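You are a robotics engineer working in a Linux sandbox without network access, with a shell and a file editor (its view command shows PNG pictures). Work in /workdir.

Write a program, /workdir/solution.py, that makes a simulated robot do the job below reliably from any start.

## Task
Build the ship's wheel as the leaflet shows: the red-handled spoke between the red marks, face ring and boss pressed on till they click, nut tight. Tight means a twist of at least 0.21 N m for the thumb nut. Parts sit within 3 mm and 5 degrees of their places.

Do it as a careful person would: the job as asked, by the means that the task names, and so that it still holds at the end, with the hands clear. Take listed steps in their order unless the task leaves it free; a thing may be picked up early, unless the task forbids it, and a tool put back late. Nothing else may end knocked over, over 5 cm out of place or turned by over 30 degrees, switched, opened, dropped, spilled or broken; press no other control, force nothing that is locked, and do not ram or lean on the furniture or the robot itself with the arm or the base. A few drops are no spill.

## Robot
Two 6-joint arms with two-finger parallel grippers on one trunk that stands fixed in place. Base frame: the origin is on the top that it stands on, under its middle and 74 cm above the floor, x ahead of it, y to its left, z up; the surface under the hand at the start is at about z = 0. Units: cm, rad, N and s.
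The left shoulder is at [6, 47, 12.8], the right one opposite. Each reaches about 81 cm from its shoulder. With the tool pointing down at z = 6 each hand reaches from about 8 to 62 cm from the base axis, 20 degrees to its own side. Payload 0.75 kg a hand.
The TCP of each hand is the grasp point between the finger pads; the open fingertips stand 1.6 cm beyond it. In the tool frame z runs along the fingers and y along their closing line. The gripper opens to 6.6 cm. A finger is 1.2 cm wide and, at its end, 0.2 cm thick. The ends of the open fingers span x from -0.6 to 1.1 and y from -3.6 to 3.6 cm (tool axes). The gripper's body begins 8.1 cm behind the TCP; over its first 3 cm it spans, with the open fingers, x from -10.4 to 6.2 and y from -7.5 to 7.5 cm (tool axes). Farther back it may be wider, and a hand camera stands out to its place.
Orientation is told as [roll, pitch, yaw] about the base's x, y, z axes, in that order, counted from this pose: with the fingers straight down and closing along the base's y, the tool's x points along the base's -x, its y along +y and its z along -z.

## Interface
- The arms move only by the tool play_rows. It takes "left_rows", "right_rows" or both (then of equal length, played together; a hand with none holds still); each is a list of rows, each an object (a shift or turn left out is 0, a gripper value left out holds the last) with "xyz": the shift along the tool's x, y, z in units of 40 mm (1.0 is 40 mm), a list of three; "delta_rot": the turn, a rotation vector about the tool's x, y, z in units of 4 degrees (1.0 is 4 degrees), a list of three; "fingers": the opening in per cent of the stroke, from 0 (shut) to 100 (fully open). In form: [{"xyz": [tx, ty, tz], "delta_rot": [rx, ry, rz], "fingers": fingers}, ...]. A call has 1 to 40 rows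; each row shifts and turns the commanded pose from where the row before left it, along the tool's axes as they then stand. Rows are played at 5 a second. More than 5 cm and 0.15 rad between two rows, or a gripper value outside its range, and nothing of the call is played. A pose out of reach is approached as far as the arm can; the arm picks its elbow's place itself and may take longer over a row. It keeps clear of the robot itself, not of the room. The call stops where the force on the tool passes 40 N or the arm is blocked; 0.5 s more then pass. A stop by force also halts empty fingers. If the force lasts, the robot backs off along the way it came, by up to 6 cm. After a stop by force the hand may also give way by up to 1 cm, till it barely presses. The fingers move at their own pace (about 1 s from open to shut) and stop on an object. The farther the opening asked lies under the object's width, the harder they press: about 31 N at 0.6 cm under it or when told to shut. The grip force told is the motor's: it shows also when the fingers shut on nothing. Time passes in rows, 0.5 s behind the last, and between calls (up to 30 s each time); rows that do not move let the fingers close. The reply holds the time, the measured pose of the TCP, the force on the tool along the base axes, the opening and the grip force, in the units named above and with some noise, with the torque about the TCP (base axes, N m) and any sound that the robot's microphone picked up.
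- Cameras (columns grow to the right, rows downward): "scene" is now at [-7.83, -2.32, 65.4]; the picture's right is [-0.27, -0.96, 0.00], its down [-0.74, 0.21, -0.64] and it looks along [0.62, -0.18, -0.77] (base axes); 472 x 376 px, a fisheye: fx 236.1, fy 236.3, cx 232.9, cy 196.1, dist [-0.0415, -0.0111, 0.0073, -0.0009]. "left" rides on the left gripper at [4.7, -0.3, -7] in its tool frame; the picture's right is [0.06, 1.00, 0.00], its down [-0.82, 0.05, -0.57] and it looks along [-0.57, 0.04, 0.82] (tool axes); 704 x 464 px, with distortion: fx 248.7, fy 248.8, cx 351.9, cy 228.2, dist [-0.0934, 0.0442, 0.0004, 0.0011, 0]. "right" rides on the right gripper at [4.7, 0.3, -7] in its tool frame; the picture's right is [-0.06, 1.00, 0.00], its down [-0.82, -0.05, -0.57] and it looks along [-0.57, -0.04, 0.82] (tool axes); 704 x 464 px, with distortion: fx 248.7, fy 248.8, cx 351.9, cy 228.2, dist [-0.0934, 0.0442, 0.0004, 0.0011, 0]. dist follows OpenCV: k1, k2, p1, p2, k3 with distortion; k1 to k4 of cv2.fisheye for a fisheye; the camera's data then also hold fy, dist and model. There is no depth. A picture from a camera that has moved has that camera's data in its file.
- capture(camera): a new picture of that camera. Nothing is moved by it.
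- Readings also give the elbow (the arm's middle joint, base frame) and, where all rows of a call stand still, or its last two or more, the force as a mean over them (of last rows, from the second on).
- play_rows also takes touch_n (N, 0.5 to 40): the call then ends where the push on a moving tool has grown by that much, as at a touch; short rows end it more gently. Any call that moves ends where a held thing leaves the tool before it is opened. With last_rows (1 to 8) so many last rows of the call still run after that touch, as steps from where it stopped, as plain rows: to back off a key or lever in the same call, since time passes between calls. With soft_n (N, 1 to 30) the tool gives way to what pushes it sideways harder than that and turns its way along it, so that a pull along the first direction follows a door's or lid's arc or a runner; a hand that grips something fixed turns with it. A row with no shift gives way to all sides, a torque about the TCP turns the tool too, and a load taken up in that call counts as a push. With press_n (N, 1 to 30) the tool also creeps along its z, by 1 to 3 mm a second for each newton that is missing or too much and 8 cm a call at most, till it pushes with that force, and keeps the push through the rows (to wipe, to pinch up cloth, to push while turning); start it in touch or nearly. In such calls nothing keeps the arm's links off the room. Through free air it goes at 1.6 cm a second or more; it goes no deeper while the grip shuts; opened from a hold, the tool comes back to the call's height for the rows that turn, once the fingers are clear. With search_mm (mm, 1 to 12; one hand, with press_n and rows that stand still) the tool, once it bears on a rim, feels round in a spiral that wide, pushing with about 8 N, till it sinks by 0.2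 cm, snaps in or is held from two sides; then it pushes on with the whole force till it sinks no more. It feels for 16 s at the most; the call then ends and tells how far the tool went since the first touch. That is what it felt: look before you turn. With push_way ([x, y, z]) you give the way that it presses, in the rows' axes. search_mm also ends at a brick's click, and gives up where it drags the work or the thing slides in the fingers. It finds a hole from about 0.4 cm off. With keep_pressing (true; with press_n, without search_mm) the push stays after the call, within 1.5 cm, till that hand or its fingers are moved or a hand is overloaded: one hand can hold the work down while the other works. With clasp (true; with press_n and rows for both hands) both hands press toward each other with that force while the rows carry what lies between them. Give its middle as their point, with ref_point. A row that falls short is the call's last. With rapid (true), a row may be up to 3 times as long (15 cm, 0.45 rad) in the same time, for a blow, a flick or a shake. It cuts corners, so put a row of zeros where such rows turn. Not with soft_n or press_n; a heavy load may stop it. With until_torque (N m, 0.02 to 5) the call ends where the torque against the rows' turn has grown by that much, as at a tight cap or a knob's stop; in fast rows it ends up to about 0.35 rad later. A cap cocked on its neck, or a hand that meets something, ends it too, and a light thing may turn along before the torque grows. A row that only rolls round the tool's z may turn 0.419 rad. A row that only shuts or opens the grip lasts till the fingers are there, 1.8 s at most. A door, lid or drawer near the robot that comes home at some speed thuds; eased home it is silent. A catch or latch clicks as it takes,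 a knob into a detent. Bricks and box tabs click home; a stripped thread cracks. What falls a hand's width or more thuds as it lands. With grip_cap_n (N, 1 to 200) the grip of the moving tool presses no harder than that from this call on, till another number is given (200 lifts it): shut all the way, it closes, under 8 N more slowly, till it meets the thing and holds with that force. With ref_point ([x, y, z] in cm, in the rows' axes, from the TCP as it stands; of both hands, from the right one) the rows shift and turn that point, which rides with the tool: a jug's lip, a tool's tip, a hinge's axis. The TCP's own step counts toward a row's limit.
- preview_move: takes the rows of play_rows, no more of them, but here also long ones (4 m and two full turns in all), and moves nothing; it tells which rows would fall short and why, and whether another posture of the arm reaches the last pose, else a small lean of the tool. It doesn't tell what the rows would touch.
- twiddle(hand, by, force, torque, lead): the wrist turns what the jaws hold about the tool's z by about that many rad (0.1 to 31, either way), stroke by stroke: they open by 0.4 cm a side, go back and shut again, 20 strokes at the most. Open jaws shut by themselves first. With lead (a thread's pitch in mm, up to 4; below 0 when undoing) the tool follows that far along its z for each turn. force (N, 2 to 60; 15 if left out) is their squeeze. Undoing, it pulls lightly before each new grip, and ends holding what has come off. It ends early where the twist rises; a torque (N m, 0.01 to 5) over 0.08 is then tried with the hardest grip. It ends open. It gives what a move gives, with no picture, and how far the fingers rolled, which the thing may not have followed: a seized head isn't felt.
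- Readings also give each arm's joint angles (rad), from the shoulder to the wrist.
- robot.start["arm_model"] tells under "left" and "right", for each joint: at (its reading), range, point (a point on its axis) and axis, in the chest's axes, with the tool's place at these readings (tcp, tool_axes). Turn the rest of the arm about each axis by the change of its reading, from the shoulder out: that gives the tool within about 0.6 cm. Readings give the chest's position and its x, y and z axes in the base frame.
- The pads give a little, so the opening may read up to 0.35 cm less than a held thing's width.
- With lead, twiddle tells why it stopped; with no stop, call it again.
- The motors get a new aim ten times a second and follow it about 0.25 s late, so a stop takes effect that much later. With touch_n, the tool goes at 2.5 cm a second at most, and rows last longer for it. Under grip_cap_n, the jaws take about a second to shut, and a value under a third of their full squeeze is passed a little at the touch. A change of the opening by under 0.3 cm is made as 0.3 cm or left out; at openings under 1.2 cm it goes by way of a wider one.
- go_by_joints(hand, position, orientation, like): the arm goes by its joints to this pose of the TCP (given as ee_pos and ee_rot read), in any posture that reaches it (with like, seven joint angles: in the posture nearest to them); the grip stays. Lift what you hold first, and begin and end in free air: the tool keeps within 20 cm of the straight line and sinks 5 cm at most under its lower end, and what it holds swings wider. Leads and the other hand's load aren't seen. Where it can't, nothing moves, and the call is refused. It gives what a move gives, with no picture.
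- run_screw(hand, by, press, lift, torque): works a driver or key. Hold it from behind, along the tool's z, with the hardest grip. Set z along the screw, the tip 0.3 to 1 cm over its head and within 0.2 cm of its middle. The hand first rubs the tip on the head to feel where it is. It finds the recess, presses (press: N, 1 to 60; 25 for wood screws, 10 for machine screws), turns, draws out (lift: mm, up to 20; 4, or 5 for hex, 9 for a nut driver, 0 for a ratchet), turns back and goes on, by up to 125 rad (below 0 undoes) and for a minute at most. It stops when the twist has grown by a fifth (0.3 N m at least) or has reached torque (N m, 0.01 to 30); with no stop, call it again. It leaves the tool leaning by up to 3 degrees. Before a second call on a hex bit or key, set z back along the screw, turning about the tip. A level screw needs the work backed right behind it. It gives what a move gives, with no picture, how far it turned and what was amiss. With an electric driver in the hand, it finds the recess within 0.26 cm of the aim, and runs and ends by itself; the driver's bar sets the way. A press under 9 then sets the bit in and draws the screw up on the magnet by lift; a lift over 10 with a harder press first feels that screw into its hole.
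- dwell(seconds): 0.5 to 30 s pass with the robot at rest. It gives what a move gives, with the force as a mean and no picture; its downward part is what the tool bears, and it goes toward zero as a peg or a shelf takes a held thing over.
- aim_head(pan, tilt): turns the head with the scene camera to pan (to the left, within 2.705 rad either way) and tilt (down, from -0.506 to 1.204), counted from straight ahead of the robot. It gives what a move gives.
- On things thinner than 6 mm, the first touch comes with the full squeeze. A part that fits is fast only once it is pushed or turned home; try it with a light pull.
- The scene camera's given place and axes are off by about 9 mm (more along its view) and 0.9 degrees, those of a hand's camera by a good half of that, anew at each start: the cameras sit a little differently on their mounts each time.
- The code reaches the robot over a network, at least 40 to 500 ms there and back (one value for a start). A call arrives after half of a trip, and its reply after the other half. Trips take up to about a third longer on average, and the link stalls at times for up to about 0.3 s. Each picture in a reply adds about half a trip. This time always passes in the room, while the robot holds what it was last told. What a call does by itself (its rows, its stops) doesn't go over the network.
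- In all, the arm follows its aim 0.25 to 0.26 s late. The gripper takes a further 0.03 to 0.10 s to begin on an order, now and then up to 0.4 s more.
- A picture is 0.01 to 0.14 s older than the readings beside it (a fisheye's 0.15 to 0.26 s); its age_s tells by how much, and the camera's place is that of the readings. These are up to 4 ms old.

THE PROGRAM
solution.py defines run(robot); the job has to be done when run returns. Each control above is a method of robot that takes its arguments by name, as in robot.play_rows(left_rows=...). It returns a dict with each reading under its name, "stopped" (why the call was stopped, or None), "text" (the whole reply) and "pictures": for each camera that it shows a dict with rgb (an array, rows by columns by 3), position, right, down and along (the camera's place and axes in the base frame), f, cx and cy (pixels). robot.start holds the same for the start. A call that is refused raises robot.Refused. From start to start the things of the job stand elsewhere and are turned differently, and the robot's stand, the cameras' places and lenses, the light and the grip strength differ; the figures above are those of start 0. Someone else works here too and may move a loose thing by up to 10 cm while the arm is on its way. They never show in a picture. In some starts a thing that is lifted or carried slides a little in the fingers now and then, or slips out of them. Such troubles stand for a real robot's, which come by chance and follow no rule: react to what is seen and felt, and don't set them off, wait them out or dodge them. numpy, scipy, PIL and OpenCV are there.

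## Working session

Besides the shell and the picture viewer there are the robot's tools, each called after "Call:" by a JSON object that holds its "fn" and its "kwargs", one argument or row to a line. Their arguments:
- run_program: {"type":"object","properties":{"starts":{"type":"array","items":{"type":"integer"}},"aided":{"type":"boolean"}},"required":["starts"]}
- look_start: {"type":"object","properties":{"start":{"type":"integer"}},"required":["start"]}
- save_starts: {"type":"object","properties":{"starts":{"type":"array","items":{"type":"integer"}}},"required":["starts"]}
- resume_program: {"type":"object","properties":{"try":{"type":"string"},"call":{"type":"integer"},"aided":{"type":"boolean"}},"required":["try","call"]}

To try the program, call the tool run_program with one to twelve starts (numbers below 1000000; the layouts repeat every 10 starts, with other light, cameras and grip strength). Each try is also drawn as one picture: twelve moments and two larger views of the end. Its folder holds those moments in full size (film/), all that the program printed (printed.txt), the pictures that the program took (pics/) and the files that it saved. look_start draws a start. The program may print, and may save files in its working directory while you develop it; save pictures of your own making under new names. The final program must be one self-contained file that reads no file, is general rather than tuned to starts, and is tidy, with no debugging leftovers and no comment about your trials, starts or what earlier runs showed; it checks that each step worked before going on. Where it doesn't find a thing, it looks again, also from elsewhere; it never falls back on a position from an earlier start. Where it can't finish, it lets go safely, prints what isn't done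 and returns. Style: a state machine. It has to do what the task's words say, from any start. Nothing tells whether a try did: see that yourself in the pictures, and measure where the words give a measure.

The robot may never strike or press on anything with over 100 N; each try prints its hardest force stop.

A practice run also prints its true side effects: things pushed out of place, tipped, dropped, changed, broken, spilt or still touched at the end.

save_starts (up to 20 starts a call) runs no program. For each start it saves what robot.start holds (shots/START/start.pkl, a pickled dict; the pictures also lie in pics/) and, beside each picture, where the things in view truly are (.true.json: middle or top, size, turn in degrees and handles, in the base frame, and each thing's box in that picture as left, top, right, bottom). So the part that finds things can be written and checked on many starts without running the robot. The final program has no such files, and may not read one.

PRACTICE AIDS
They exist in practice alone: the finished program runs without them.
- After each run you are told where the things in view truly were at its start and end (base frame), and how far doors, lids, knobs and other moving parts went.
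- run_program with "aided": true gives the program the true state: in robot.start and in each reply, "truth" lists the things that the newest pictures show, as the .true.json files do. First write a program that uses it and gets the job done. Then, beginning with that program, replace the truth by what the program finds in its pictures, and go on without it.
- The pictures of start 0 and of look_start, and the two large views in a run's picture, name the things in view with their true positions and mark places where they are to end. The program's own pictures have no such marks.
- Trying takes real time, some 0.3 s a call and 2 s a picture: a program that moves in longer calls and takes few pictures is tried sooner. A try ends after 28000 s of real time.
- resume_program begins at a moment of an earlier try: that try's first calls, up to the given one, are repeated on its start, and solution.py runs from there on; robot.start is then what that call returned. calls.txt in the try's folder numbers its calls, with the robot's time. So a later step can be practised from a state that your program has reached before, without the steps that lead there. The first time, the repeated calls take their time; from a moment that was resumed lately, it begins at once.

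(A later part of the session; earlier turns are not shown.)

View /workdir/tmp/scenes.png

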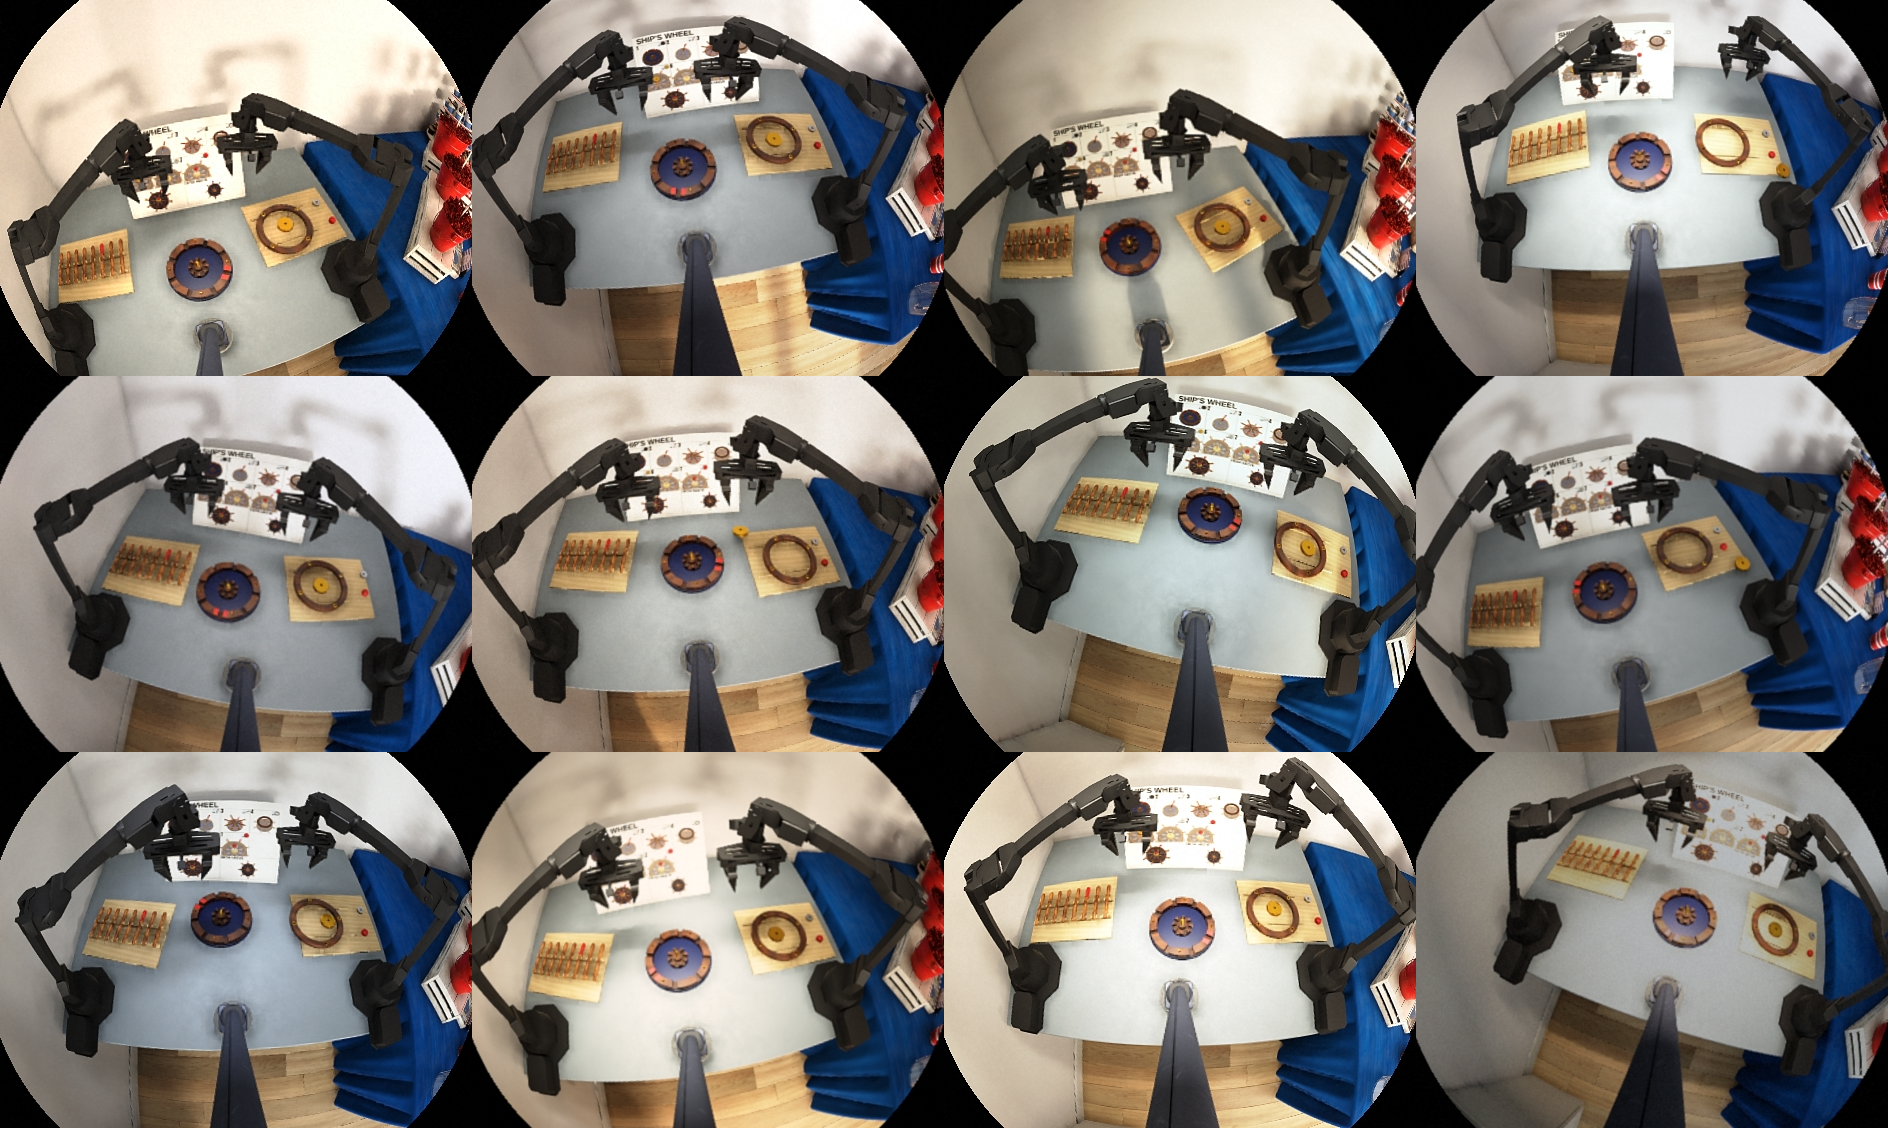

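```bash
cd /workdir; mkdir -p dev; cat > dev/base0.py <<'E'
import numpy as np, cv2, pickle, time
from scipy.spatial.transform import Rotation as Rot
R0 = np.diag([-1.0, 1.0, -1.0])
def rot_of(rpy): return Rot.from_euler('xyz', rpy).as_matrix() @ R0
def rpy_of(R): return Rot.from_matrix(R @ R0).as_euler('xyz')
class Dev:
    def __init__(s, robot):
        s.r = robot; s.last = robot.start; s.log=[]; s.n=0
    def pose(s, h):
        return np.array(s.last[h+'_ee_pos']), rot_of(s.last[h+'_ee_rot'])
    def call(s, name, **k):
        r = getattr(s.r, name)(**k)
        if 'left_ee_pos' in r or 'right_ee_pos' in r: s.last = {**s.last, **r}
        s.log.append((name,k,r))
        return r
    def rows(s, h, p, R, step=3.0, rstep=0.12, fingers=None, frm=None):
        p0, Ra = frm or s.pose(h)
        rv = Rot.from_matrix(Ra.T @ R).as_rotvec()
        n = int(max(1, np.ceil(np.linalg.norm(p-p0)/step), np.ceil(np.linalg.norm(rv)/rstep)))
        out=[]
        for i in range(n):
            Ri = Ra @ Rot.from_rotvec(rv*i/n).as_matrix()
            row = dict(xyz=(Ri.T @ (p-p0)/n/4).tolist(), delta_rot=(np.degrees(rv)/n/4).tolist())
            if fingers is not None: row['fingers']=fingers
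            out.append(row)
        return out
    def go(s, h, p, rpy, **k):
        p=np.array(p,float); R=rot_of(rpy)
        opts={a:k.pop(a) for a in list(k) if a not in ('step','rstep','fingers')}
        rows=s.rows(h,p,R,**k)
        for i in range(0,len(rows),40):
            r=s.call('play_rows', **{h+'_rows':rows[i:i+40]}, **opts)
        print('go',h,p,np.round(rpy,3),'->',r[h+'_ee_pos'],r[h+'_ee_rot'],r[h+'_ft_force'],r['stopped'],r['time'], list(r['pictures']))
        return r
    def shot(s, cam, name):
        r=s.call('capture',camera=cam)
        cv2.imwrite(name+'.png', r['pictures'][cam]['rgb'][...,::-1])
        return r
    def save(s):
        pickle.dump((s.r.start,s.log),open('log.pkl','wb'))
E
cat > dev/e1.py <<'E'
def run(robot):
    d=Dev(robot)
    print([a for a in dir(robot) if not a.startswith('_')])
    import os; print(os.getcwd())
    d.go('left',[30,30,22],[0,0,0])
    print(d.last['text'])
    r=d.shot('left','spokes_a'); print(r['text']); print(r.keys())
    d.go('right',[36,-2,24],[0,-0.6,0]); d.shot('right','leaf_a')
    d.go('right',[41,-12,24],[0,-0.6,0]); d.shot('right','leaf_b')
    d.go('right',[41,7,24],[0,-0.6,0]); d.shot('right','leaf_c')
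    d.go('right',[41,7,17],[0,-0.6,0]); d.shot('right','leaf_d')
    d.go('right',[41,-5,17],[0,-0.6,0]); d.shot('right','leaf_e')
    d.go('right',[38,-2,12],[0,-0.4,0]); d.shot('right','leaf_f')
    d.shot('scene','scene_a')
    d.go('right',[21,-1,16],[0,0,0]); d.shot('right','wheel_a')
    d.go('right',[19,-1,14],[0,0.45,0]); d.shot('right','wheel_b')
    d.go('right',[21,-1,10],[0,0,0]); d.shot('right','wheel_c')
    d.go('right',[14,-1,10],[0,0,0]); d.shot('right','wheel_d')
    d.go('right',[27,-31,14],[0,0,0]); d.shot('right','ring_a')
    d.go('right',[28,-31,6],[0,0,0]); d.shot('right','ring_b')
    d.go('right',[33,-47,6],[0,0,0]); d.shot('right','nut_a')
    d.go('right',[25,-49,6],[0,0,0]); d.shot('right','boss_a')
    d.go('left',[30,31,12],[0,0,0]); d.shot('left','spokes_b')
    d.go('left',[30,31,7],[0,0,0]); d.shot('left','spokes_c')
    d.go('left',[30,23,8],[0,0,1.5]); d.shot('left','spokes_d')
    d.save()
E
cat dev/base0.py dev/e1.py > solution.py
```

```text
(no output)
```

Call:
{"fn": "run_program", "kwargs": {
  "starts": [0],
  "aided": true
}}

```text
start 0: the program ran to its end; ended at 43 s after 37 calls; force stops 0; side effects: none; picture: runs/003_start0/film.png
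truly, at the start (base frame, cm): wheel back middle [21.1, -0.9, 3.1], turned 152.0 degrees; red handled spoke middle [30.1, 30.9, 2.3], turned -87.0 degrees; spoke middle [30.3, 27.1, 2.3], turned -87.0 degrees; spoke middle [30.5, 23.3, 2.3], turned -87.0 degrees; spoke middle [29.2, 49.8, 2.3], turned -87.0 degrees; spoke middle [29.4, 46.0, 2.3], turned -87.0 degrees; spoke middle [29.5, 42.3, 2.3], turned -87.0 degrees; spoke middle [29.7, 38.5, 2.3], turned -87.0 degrees; spoke middle [29.9, 34.7, 2.3], turned -87.0 degrees; hub plate middle [28.6, -31.7, 1.4], turned -88.0 degrees; face ring middle [27.1, -30.9, 2.2], turned 16.0 degrees; thumb nut middle [33.8, -47.0, 1.4], turned -88.0 degrees; red boss middle [24.9, -49.0, 1.8], turned 179.0 degrees; leaflet middle [55.0, -2.3, 13.3], turned -91.0 degrees; wheel parts board middle [28.8, -35.7, 0.8], turned -88.0 degrees; wheel parts board middle [29.3, 36.6, 1.3], turned -87.0 degrees
truly, at the end (base frame, cm): wheel back middle [21.1, -0.9, 3.1], turned 152.0 degrees; red handled spoke middle [30.1, 30.9, 2.3], turned -87.0 degrees; spoke middle [30.3, 27.1, 2.3], turned -87.0 degrees; spoke middle [30.5, 23.3, 2.3], turned -87.0 degrees; spoke middle [29.2, 49.8, 2.3], turned -87.0 degrees; spoke middle [29.4, 46.0, 2.3], turned -87.0 degrees; spoke middle [29.5, 42.3, 2.3], turned -87.0 degrees; spoke middle [29.7, 38.5, 2.3], turned -87.0 degrees; spoke middle [29.9, 34.7, 2.3], turned -87.0 degrees; hub plate middle [28.6, -31.7, 1.4], turned -88.0 degrees; face ring middle [27.1, -30.9, 2.2], turned 16.0 degrees; thumb nut middle [33.8, -47.0, 1.4], turned -88.0 degrees; red boss middle [24.9, -49.0, 1.8], turned 179.0 degrees; wheel parts board middle [28.8, -35.7, 0.8], turned -88.0 degrees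; wheel parts board middle [29.3, 36.6, 1.3], turned -87.0 degrees; leaflet middle [55.0, -2.3, 13.3], turned -91.0 degrees
 47.11, 43.41]
right_ee_pos: [36.94, -19.67, 22.16]
right_ee_rot: [-0.005, 0.009, 0.002]
right_ft_force: [-2.0, -1.3, -1.2]
right_moment: [0.04, -0.04, 0.05]
right_opening: 6.6
right_grip_force: 0.1
right_joint angles: [0.723, 0.188, 0.0, 1.349, 0.002, 1.613, 0.721]
right_elbow: [14.63, -39.42, 41.21]
left joints allow a turn about the tool's z of: [3.665, -2.443]
chest position: [0.0, 0.0, 12.81]
chest axes: [[1.0, 0.0, 0.0], [0.0, 1.0, 0.0], [0.0, 0.0, 1.0]]
head pan, tilt: [-0.278, 0.876]
taken
dict_keys(['stopped', 'text', 'taken', 'truth', 'pictures'])
go right [36. -2. 24.] [ 0.  -0.6  0. ] -> [35.86, -2.18, 24.16] [0.002, -0.602, 0.002] [-3.0, -10.4, -3.5] None 5.1 []
go right [ 41. -12.  24.] [ 0.  -0.6  0. ] -> [41.06, -11.51, 22.94] [-0.023, -0.588, 0.012] [4.6, 8.8, 2.8] None 7.2 []
go right [41.  7. 24.] [ 0.  -0.6  0. ] -> [40.9, 1.15, 25.49] [0.031, -0.616, -0.019] [-1.1, -2.1, -0.1] None 10.1 []
go right [41.  7. 17.] [ 0.  -0.6  0. ] -> [40.89, 1.96, 23.34] [0.005, -0.606, -0.004] [-0.8, -2.4, 0.1] None 11.6 []
go right [41. -5. 17.] [ 0.  -0.6  0. ] -> [41.25, -4.63, 15.3] [-0.029, -0.581, 0.017] [5.2, 9.6, -0.1] None 13.7 []
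go right [38. -2. 12.] [ 0.  -0.4  0. ] -> [38.26, -2.53, 13.71] [0.03, -0.433, -0.014] [-4.7, -9.1, -2.1] None 15.4 []
go right [21. -1. 16.] [0 0 0] -> [20.95, -0.73, 14.33] [-0.037, 0.012, 0.0] [0.6, 2.4, -3.1] None 18.5 []
go right [19. -1. 14.] [0.   0.45 0.  ] -> [18.76, -1.06, 15.98] [0.045, 0.429, 0.019] [-3.1, -7.5, -2.2] None 20.6 []
go right [21. -1. 10.] [0 0 0] -> [21.0, -0.89, 9.19] [-0.017, 0.026, 0.002] [2.8, 6.8, 1.0] None 22.8 []
go right [14. -1. 10.] [0 0 0] -> [14.17, -1.11, 9.24] [-0.019, -0.009, -0.001] [1.5, 10.1, 0.0] None 24.7 []
go right [ 27. -31.  14.] [0 0 0] -> [26.88, -30.84, 14.09] [0.03, 0.004, 0.007] [3.5, 3.7, -0.4] None 28.2 []
go right [ 28. -31.   6.] [0 0 0] -> [27.93, -30.91, 6.67] [0.017, -0.012, -0.004] [-0.3, 0.2, 2.9] None 30.2 []
go right [ 33. -47.   6.] [0 0 0] -> [32.55, -46.82, 5.59] [0.004, 0.009, 0.004] [-6.0, 0.3, 0.7] None 32.7 []
go right [ 25. -49.   6.] [0 0 0] -> [25.76, -49.08, 5.63] [-0.002, 0.007, -0.005] [5.4, -0.3, -1.4] None 34.6 []
go left [30. 31. 12.] [0 0 0] -> [29.97, 30.84, 12.68] [-0.014, -0.017, -0.002] [0.4, -0.5, 3.9] None 36.6 []
go left [30. 31.  7.] [0 0 0] -> [30.13, 30.97, 7.06] [0.0, 0.002, -0.002] [1.0, -0.8, 5.0] None 38.3 []
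go left [30. 23.  8.] [0.  0.  1.5] -> [29.98, 23.43, 7.5] [0.002, -0.004, 1.501] [-5.3, 4.9, -1.1] None 42.2 []
```

```bash
cd /workdir/runs/003_start0; ls . pics film; cat calls.txt | cut -c1-200 | head -20; head -40 printed.txt; cat > /workdir/dev/mont.py <<'E'
import sys, cv2, numpy as np
out, cols, scale = sys.argv[1], int(sys.argv[2]), float(sys.argv[3])
ims=[]
for f in sys.argv[4:]:
    im=cv2.imread(f); im=cv2.resize(im,None,fx=scale,fy=scale,interpolation=cv2.INTER_CUBIC if scale>1 else cv2.INTER_AREA)
    cv2.putText(im,f.split('/')[-1],(3,12),0,0.45,(255,0,255),1)
    ims.append(im)
H=max(i.shape[0] for i in ims); W=max(i.shape[1] for i in ims)
rows=(len(ims)+cols-1)//cols
M=np.zeros((rows*H,cols*W,3),np.uint8)
for k,i in enumerate(ims): M[k//cols*H:k//cols*H+i.shape[0],k%cols*W:k%cols*W+i.shape[1]]=i
cv2.imwrite(out,M)
E
python3 -c "
import cv2,numpy as np
ims=[cv2.imread(f'leaf_{c}.png')[::-1,::-1] for c in 'abcdef']
cv2.imwrite('/workdir/tmp/m.png',np.vstack([np.hstack(ims[i*2:i*2+2]) for i in range(3)]))"
```

```text
.:
boss_a.png
calls.txt
film
film.png
leaf_a.png
leaf_b.png
leaf_c.png
leaf_d.png
leaf_e.png
leaf_f.png
log.pkl
nut_a.png
pics
printed.txt
ring_a.png
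ring_b.png
scene_a.png
solution.py
spokes_a.png
spokes_b.png
spokes_c.png
spokes_d.png
wheel_a.png
wheel_b.png
wheel_c.png
wheel_d.png

film:
00_0s.png
01_5s.png
02_10s.png
03_10s.png
04_15s.png
05_16s.png
06_23s.png
07_28s.png
08_35s.png
09_35s.png
10_42s.png
11_43s.png

pics:
000_left.json
000_left.png
000_right.json
000_right.png
000_scene.json
000_scene.png
002_left.json
002_left.png
005_right.json
005_right.png
007_right.json
007_right.png
010_right.json
010_right.png
012_right.json
012_right.png
014_right.json
014_right.png
017_right.json
017_right.png
018_scene.json
018_scene.png
020_right.json
020_right.png
022_right.json
022_right.png
025_right.json
025_right.png
027_right.json
027_right.png
030_right.json
030_right.png
032_right.json
032_right.png
034_right.json
034_right.png
037_right.json
037_right.png
039_left.json
039_left.png
041_left.json
041_left.png
044_left.json
044_left.png
1 2.4 s play_rows
2 2.7 s capture
3 5.1 s play_rows
4 5.4 s capture
5 7.2 s play_rows
6 7.5 s capture
7 10.1 s play_rows
8 10.4 s capture
9 11.6 s play_rows
10 11.8 s capture
11 13.7 s play_rows
12 14.0 s capture
13 15.4 s play_rows
14 15.7 s capture
15 16.2 s capture
16 18.5 s play_rows
17 18.8 s capture
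18 20.6 s play_rows
19 20.9 s capture
20 22.8 s play_rows
['Refused', 'start']
/workdir/runs/003_start0
go left [30. 30. 22.] [0 0 0] -> [29.94, 29.78, 21.89] [0.004, 0.011, -0.001] [5.2, -4.5, 3.1] None 2.4 []
time: 2.4
left_ee_pos: [29.94, 29.78, 21.89]
left_ee_rot: [0.004, 0.011, -0.001]
left_ft_force: [5.2, -4.5, 3.1]
left_moment: [0.13, 0.18, 0.0]
left_opening: 6.6
left_grip_force: 0.1
left_joint angles: [0.621, -0.204, 0.0, 1.826, 0.003, 1.532, 0.618]
left_elbow: [5.82, 47.11, 43.41]
right_ee_pos: [36.94, -19.67, 22.16]
right_ee_rot: [-0.005, 0.009, 0.002]
right_ft_force: [-2.0, -1.3, -1.2]
right_moment: [0.04, -0.04, 0.05]
right_opening: 6.6
right_grip_force: 0.1
right_joint angles: [0.723, 0.188, 0.0, 1.349, 0.002, 1.613, 0.721]
right_elbow: [14.63, -39.42, 41.21]
left joints allow a turn about the tool's z of: [3.665, -2.443]
chest position: [0.0, 0.0, 12.81]
chest axes: [[1.0, 0.0, 0.0], [0.0, 1.0, 0.0], [0.0, 0.0, 1.0]]
head pan, tilt: [-0.278, 0.876]
taken
dict_keys(['stopped', 'text', 'taken', 'truth', 'pictures'])
go right [36. -2. 24.] [ 0.  -0.6  0. ] -> [35.86, -2.18, 24.16] [0.002, -0.602, 0.002] [-3.0, -10.4, -3.5] None 5.1 []
go right [ 41. -12.  24.] [ 0.  -0.6  0. ] -> [41.06, -11.51, 22.94] [-0.023, -0.588, 0.012] [4.6, 8.8, 2.8] None 7.2 []
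go right [41.  7. 24.] [ 0.  -0.6  0. ] -> [40.9, 1.15, 25.49] [0.031, -0.616, -0.019] [-1.1, -2.1, -0.1] None 10.1 []
go right [41.  7. 17.] [ 0.  -0.6  0. ] -> [40.89, 1.96, 23.34] [0.005, -0.606, -0.004] [-0.8, -2.4, 0.1] None 11.6 []
go right [41. -5. 17.] [ 0.  -0.6  0. ] -> [41.25, -4.63, 15.3] [-0.029, -0.581, 0.017] [5.2, 9.6, -0.1] None 13.7 []
go right [38. -2. 12.] [ 0.  -0.4  0. ] -> [38.26, -2.53, 13.71] [0.03, -0.433, -0.014] [-4.7, -9.1, -2.1] None 15.4 []
go right [21. -1. 16.] [0 0 0] -> [20.95, -0.73, 14.33] [-0.037, 0.012, 0.0] [0.6, 2.4, -3.1] None 18.5 []
go right [19. -1. 14.] [0.   0.45 0.  ] -> [18.76, -1.06, 15.98] [0.045, 0.429, 0.019] [-3.1, -7.5, -2.2] None 20.6 []
go right [21. -1. 10.] [0 0 0] -> [21.0, -0.89, 9.19] [-0.017, 0.026, 0.002] [2.8, 6.8, 1.0] None 22.8 []
go right [14. -1. 10.] [0 0 0] -> [14.17, -1.11, 9.24] [-0.019, -0.009, -0.001] [1.5, 10.1, 0.0] None 24.7 []
go right [ 27. -31.  14.] [0 0 0] -> [26.88, -30.84, 14.09] [0.03, 0.004, 0.007] [3.5, 3.7, -0.4] None 28.2 []
go right [ 28. -31.   6.] [0 0 0] -> [27.93, -30.91, 6.67] [0.017, -0.012, -0.004] [-0.3, 0.2, 2.9] None 30.2 []
go right [ 33. -47.   6.] [0 0 0] -> [32.55, -46.82, 5.59] [0.004, 0.009, 0.004] [-6.0, 0.3, 0.7] None 32.7 []
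go right [ 25. -49.   6.] [0 0 0] -> [25.76, -49.08, 5.63] [-0.002, 0.007, -0.005] [5.4, -0.3, -1.4] None 34.6 []
```

View /workdir/tmp/m.png

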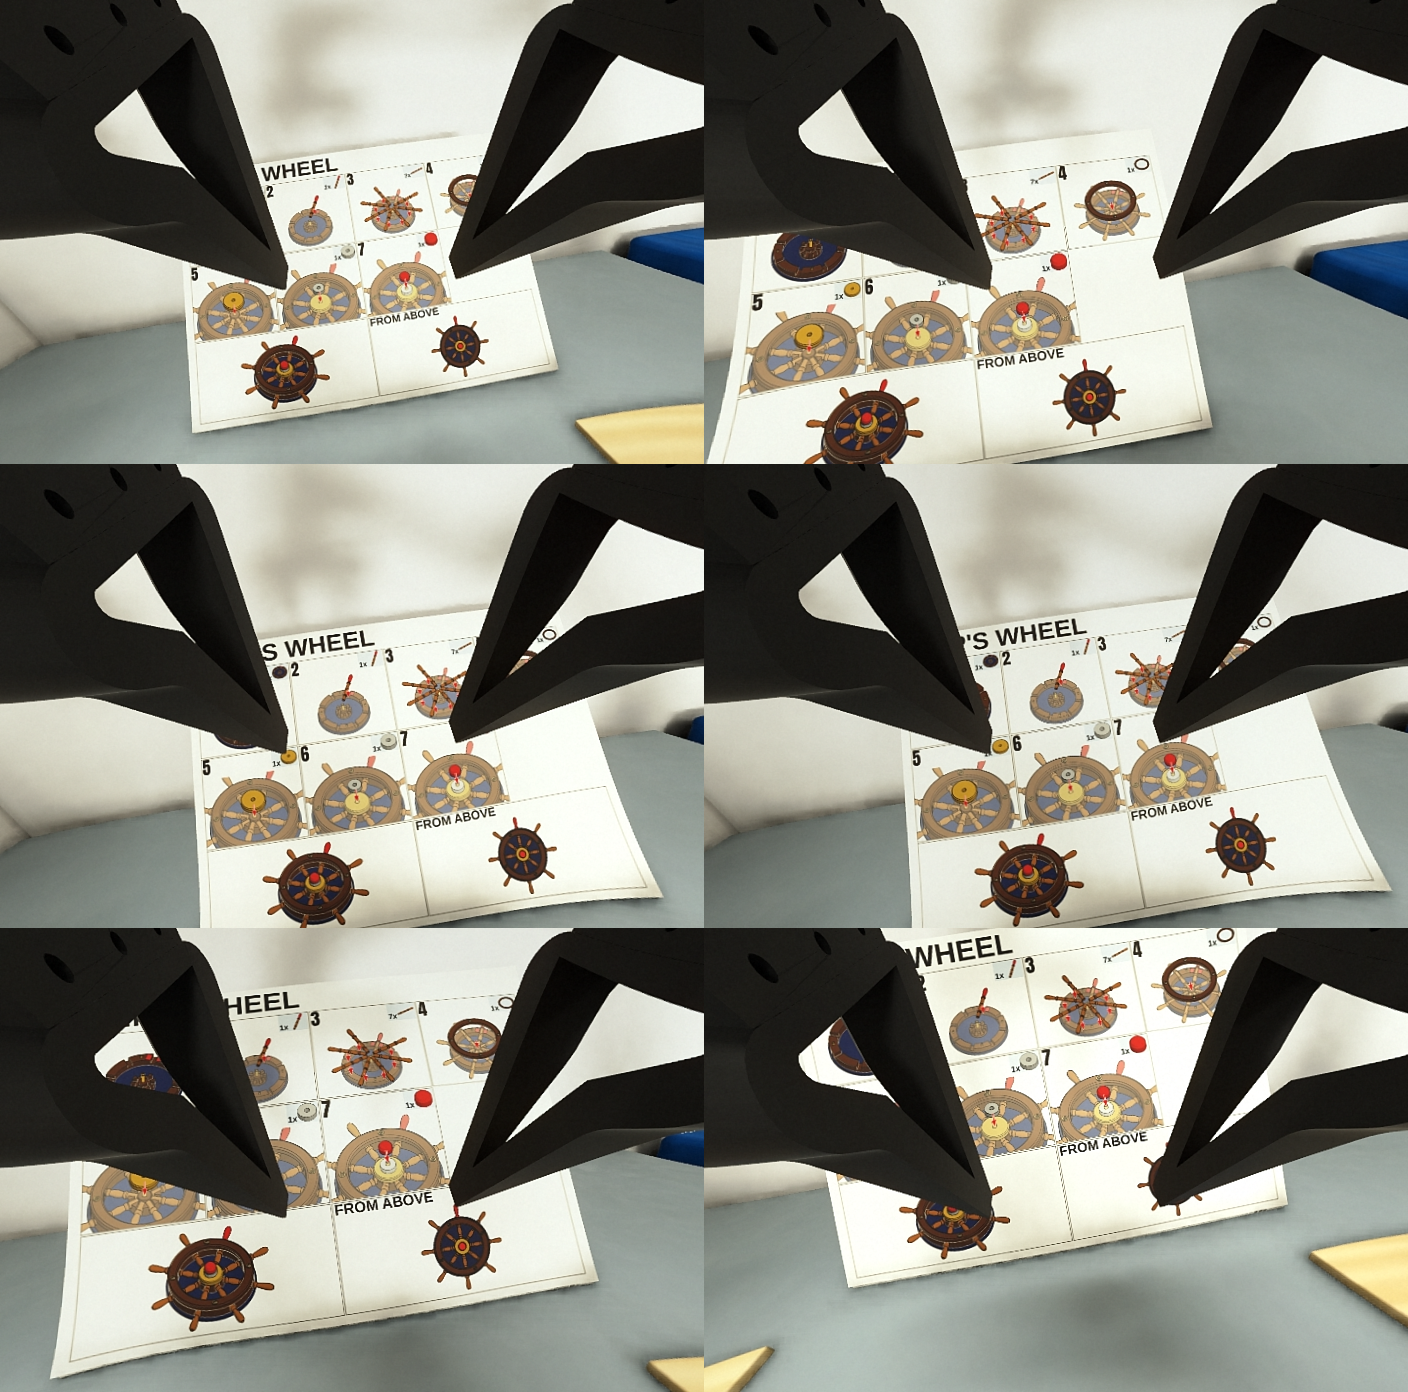

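```bash
cd /workdir/runs/003_start0; python3 /workdir/dev/mont.py /workdir/tmp/m.png 2 1.3 wheel_?.png; python3 /workdir/dev/mont.py /workdir/tmp/m2.png 2 1.3 ring_?.png nut_a.png boss_a.png;  python3 /workdir/dev/mont.py /workdir/tmp/m3.png 2 1.3 spokes_?.png
```

```text
(no output)
```

View /workdir/tmp/m.png

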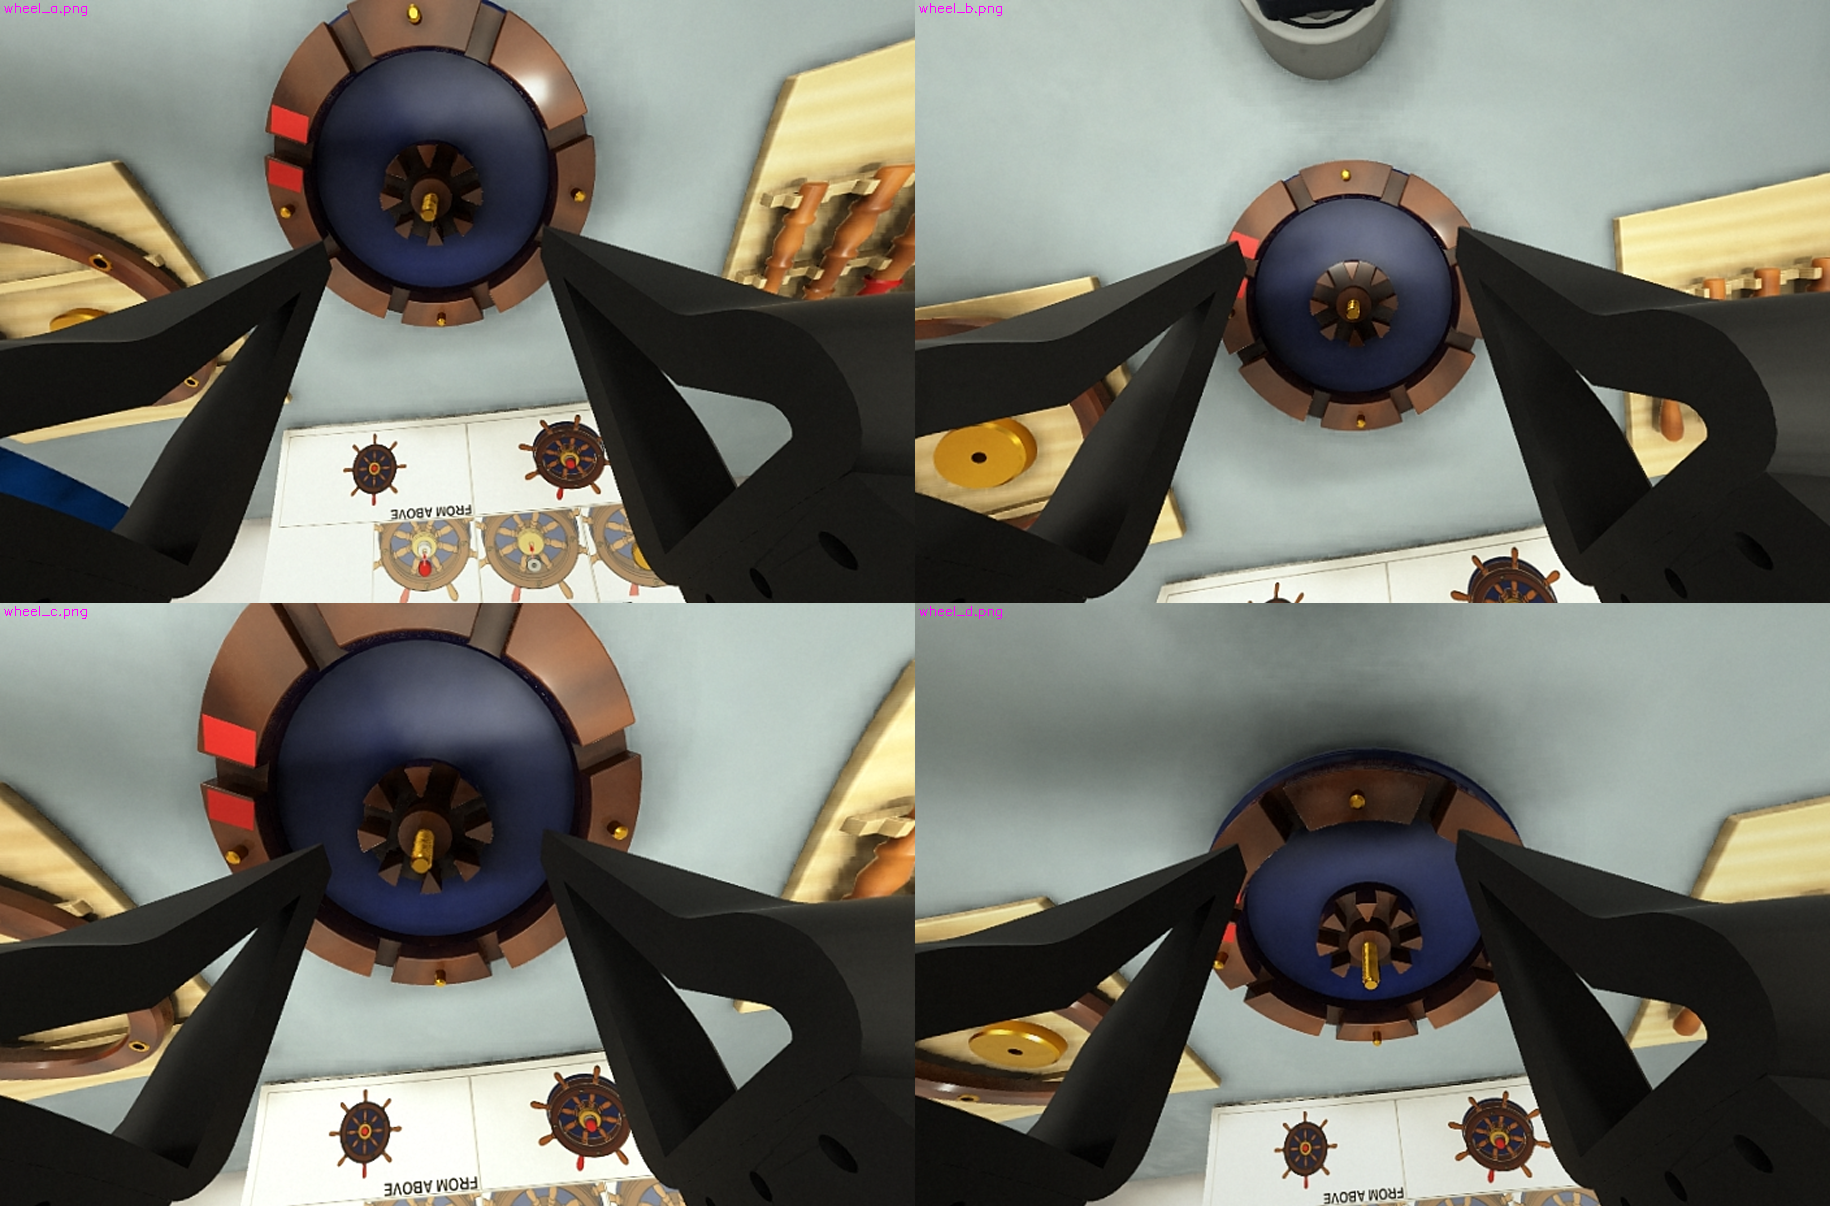

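View /workdir/tmp/m2.png

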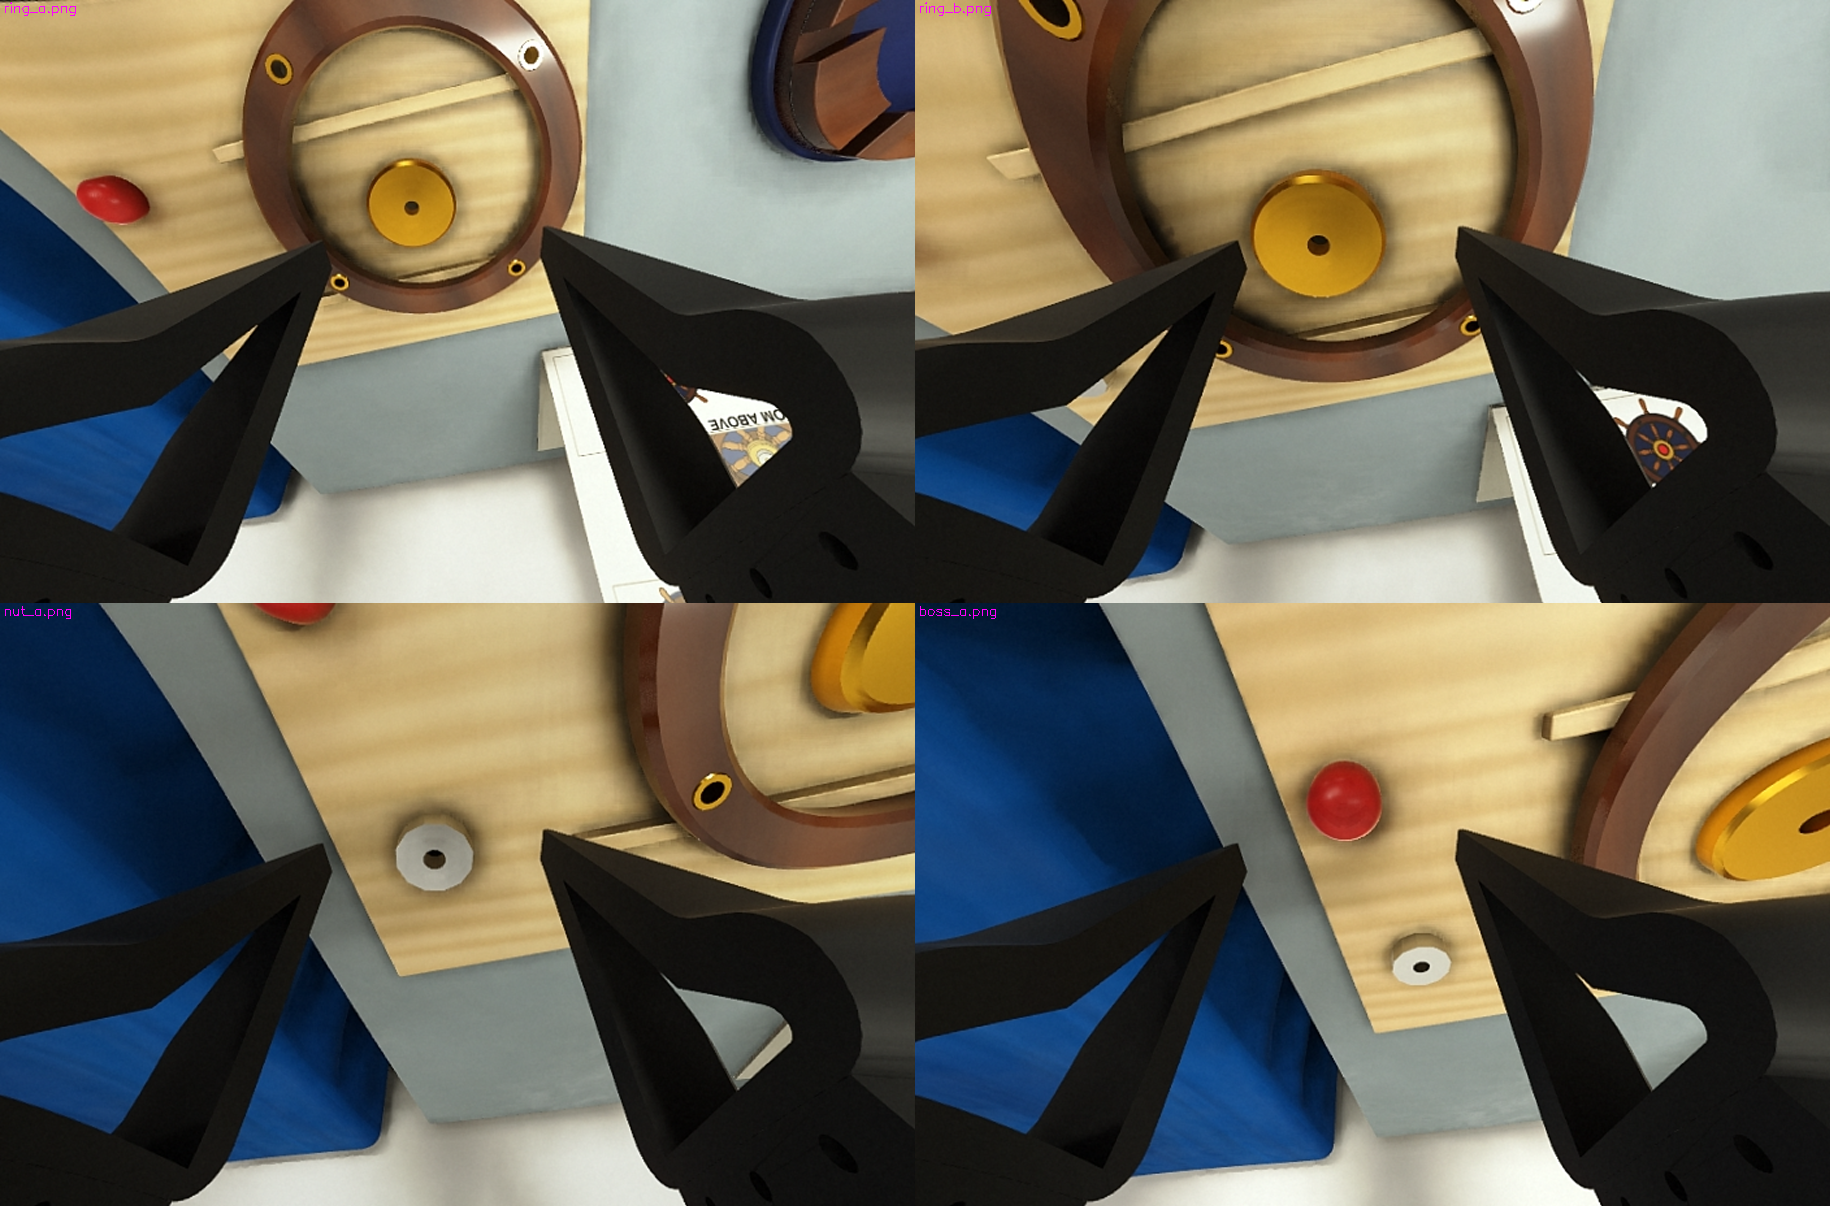

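View /workdir/tmp/m3.png

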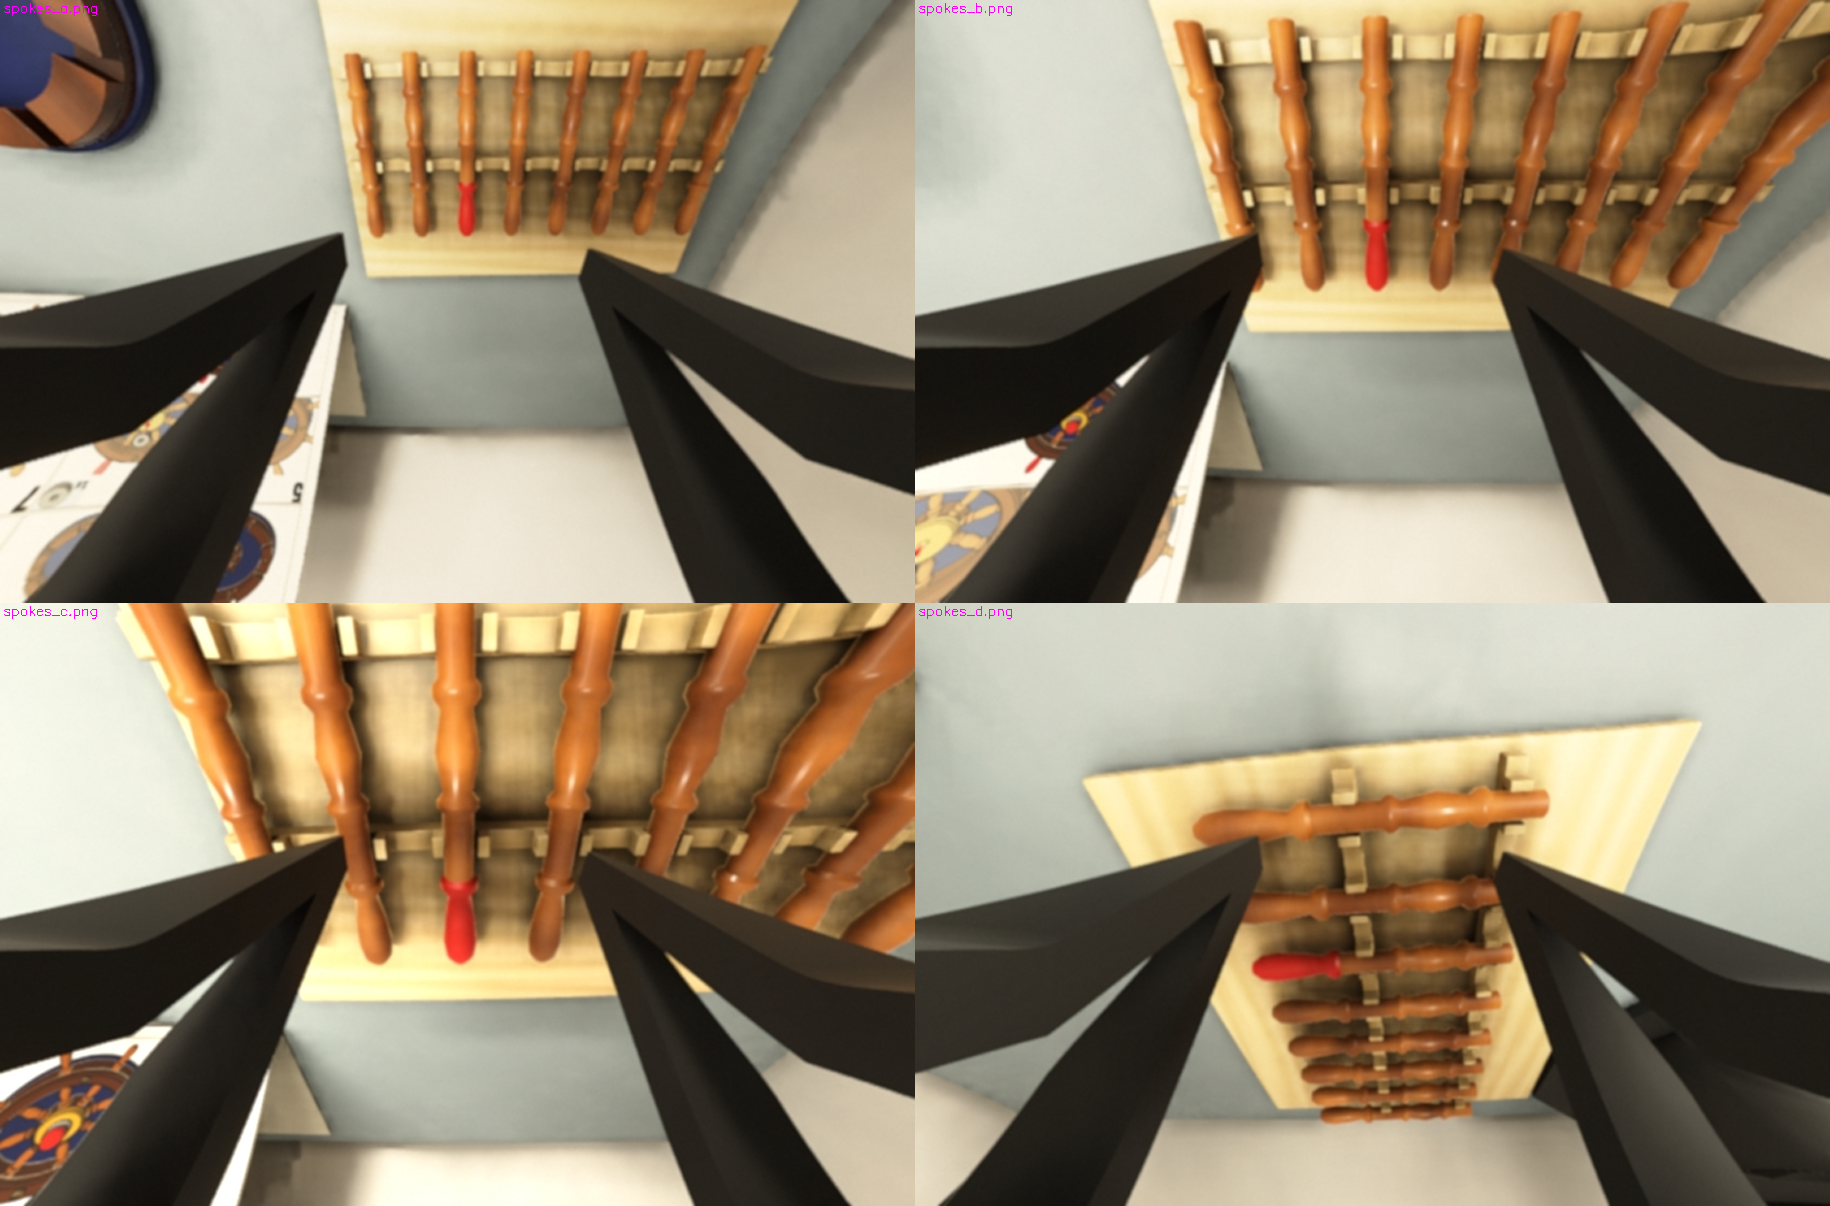

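```bash
cd /workdir; cat > dev/base1.py <<'E'
import numpy as np, cv2, pickle, time
from scipy.spatial.transform import Rotation as Rot
np.set_printoptions(precision=3, suppress=True, linewidth=200)
R0 = np.diag([-1.0, 1.0, -1.0])
def rot_of(rpy): return Rot.from_euler('xyz', rpy).as_matrix() @ R0
def rpy_of(R): return Rot.from_matrix(R @ R0).as_euler('xyz')
class Dev:
    def __init__(s, robot):
        s.r = robot; s.last = robot.start; s.log=[]; s.n=0
        s.cmd={h:s.pose(h) for h in ('left','right')}
    def pose(s, h):
        return np.array(s.last[h+'_ee_pos']), rot_of(s.last[h+'_ee_rot'])
    def call(s, name, **k):
        r = getattr(s.r, name)(**k)
        if 'left_ee_pos' in r or 'right_ee_pos' in r: s.last = {**s.last, **r}
        s.log.append((name,k,r,dict(s.cmd),s.last))
        return r
    def rows(s, h, p, R, step=3.0, rstep=0.12, fingers=None):
        p0, Ra = s.cmd[h]
        rv = Rot.from_matrix(Ra.T @ R).as_rotvec()
        n = int(max(1, np.ceil(np.linalg.norm(p-p0)/step), np.ceil(np.linalg.norm(rv)/rstep)))
        out=[]
        for i in range(n):
            Ri = Ra @ Rot.from_rotvec(rv*i/n).as_matrix()
            row = dict(xyz=(Ri.T @ (p-p0)/n/4).tolist(), delta_rot=(np.degrees(rv)/n/4).tolist())
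            if fingers is not None: row['fingers']=fingers
            out.append(row)
        s.cmd[h]=(p,R)
        return out
    def go(s, h, p, rpy, quiet=False, **k):
        p=np.array(p,float); R=rot_of(rpy) if np.ndim(rpy)==1 else rpy
        opts={a:k.pop(a) for a in list(k) if a not in ('step','rstep','fingers')}
        rows=s.rows(h,p,R,**k)
        for i in range(0,len(rows),40):
            r=s.call('play_rows', **{h+'_rows':rows[i:i+40]}, **opts)
        if not quiet: s.show(h)
        return r
    def show(s,h,tag=''):
        p,R=s.cmd[h]; q,Q=s.pose(h); r=s.last
        print(tag,h,p,rpy_of(R),'err',q-p,np.degrees(Rot.from_matrix(Q@R.T).as_rotvec()).round(1),'F',r[h+'_ft_force'],r[h+'_joint angles'],r['stopped'],r['time'])
    def shot(s, cam, name):
        r=s.call('capture',camera=cam); r['name']=name
        cv2.imwrite(name+'.png', r['pictures'][cam]['rgb'][...,::-1])
        return r
    def save(s):
        pickle.dump((s.r.start,s.log),open('log.pkl','wb'))
E
cat > dev/e2.py <<'E'
def run(robot):
    d=Dev(robot)
    h='left'
    d.go('right',[30,-30,22],[0,0,0])
    print(d.call('preview_move',left_rows=[{'xyz':[0,0,0]}])['text'])
    print(d.call('preview_move',left_rows=[{'xyz':[0,0,1]},{'xyz':[-20,0,0]}])['text'])
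    P=np.array([25,0,12.]); d.go(h,P,[0,0,0])
    for i in range(3):
        d.call('dwell',seconds=1.0); d.show(h,'dwell')
    for ax in range(3):
        for sg,n in ((1,6),(-1,12),(1,6)):
            for i in range(n):
                P=P+np.eye(3)[ax]*0.2*sg
                d.go(h,P,[0,0,0])
        print()
    for i in range(3):
        d.call('dwell',seconds=2.0); d.show(h,'dwell')
    d.save()
E
cat dev/base1.py dev/e2.py > solution.py
```

```text
(no output)
```

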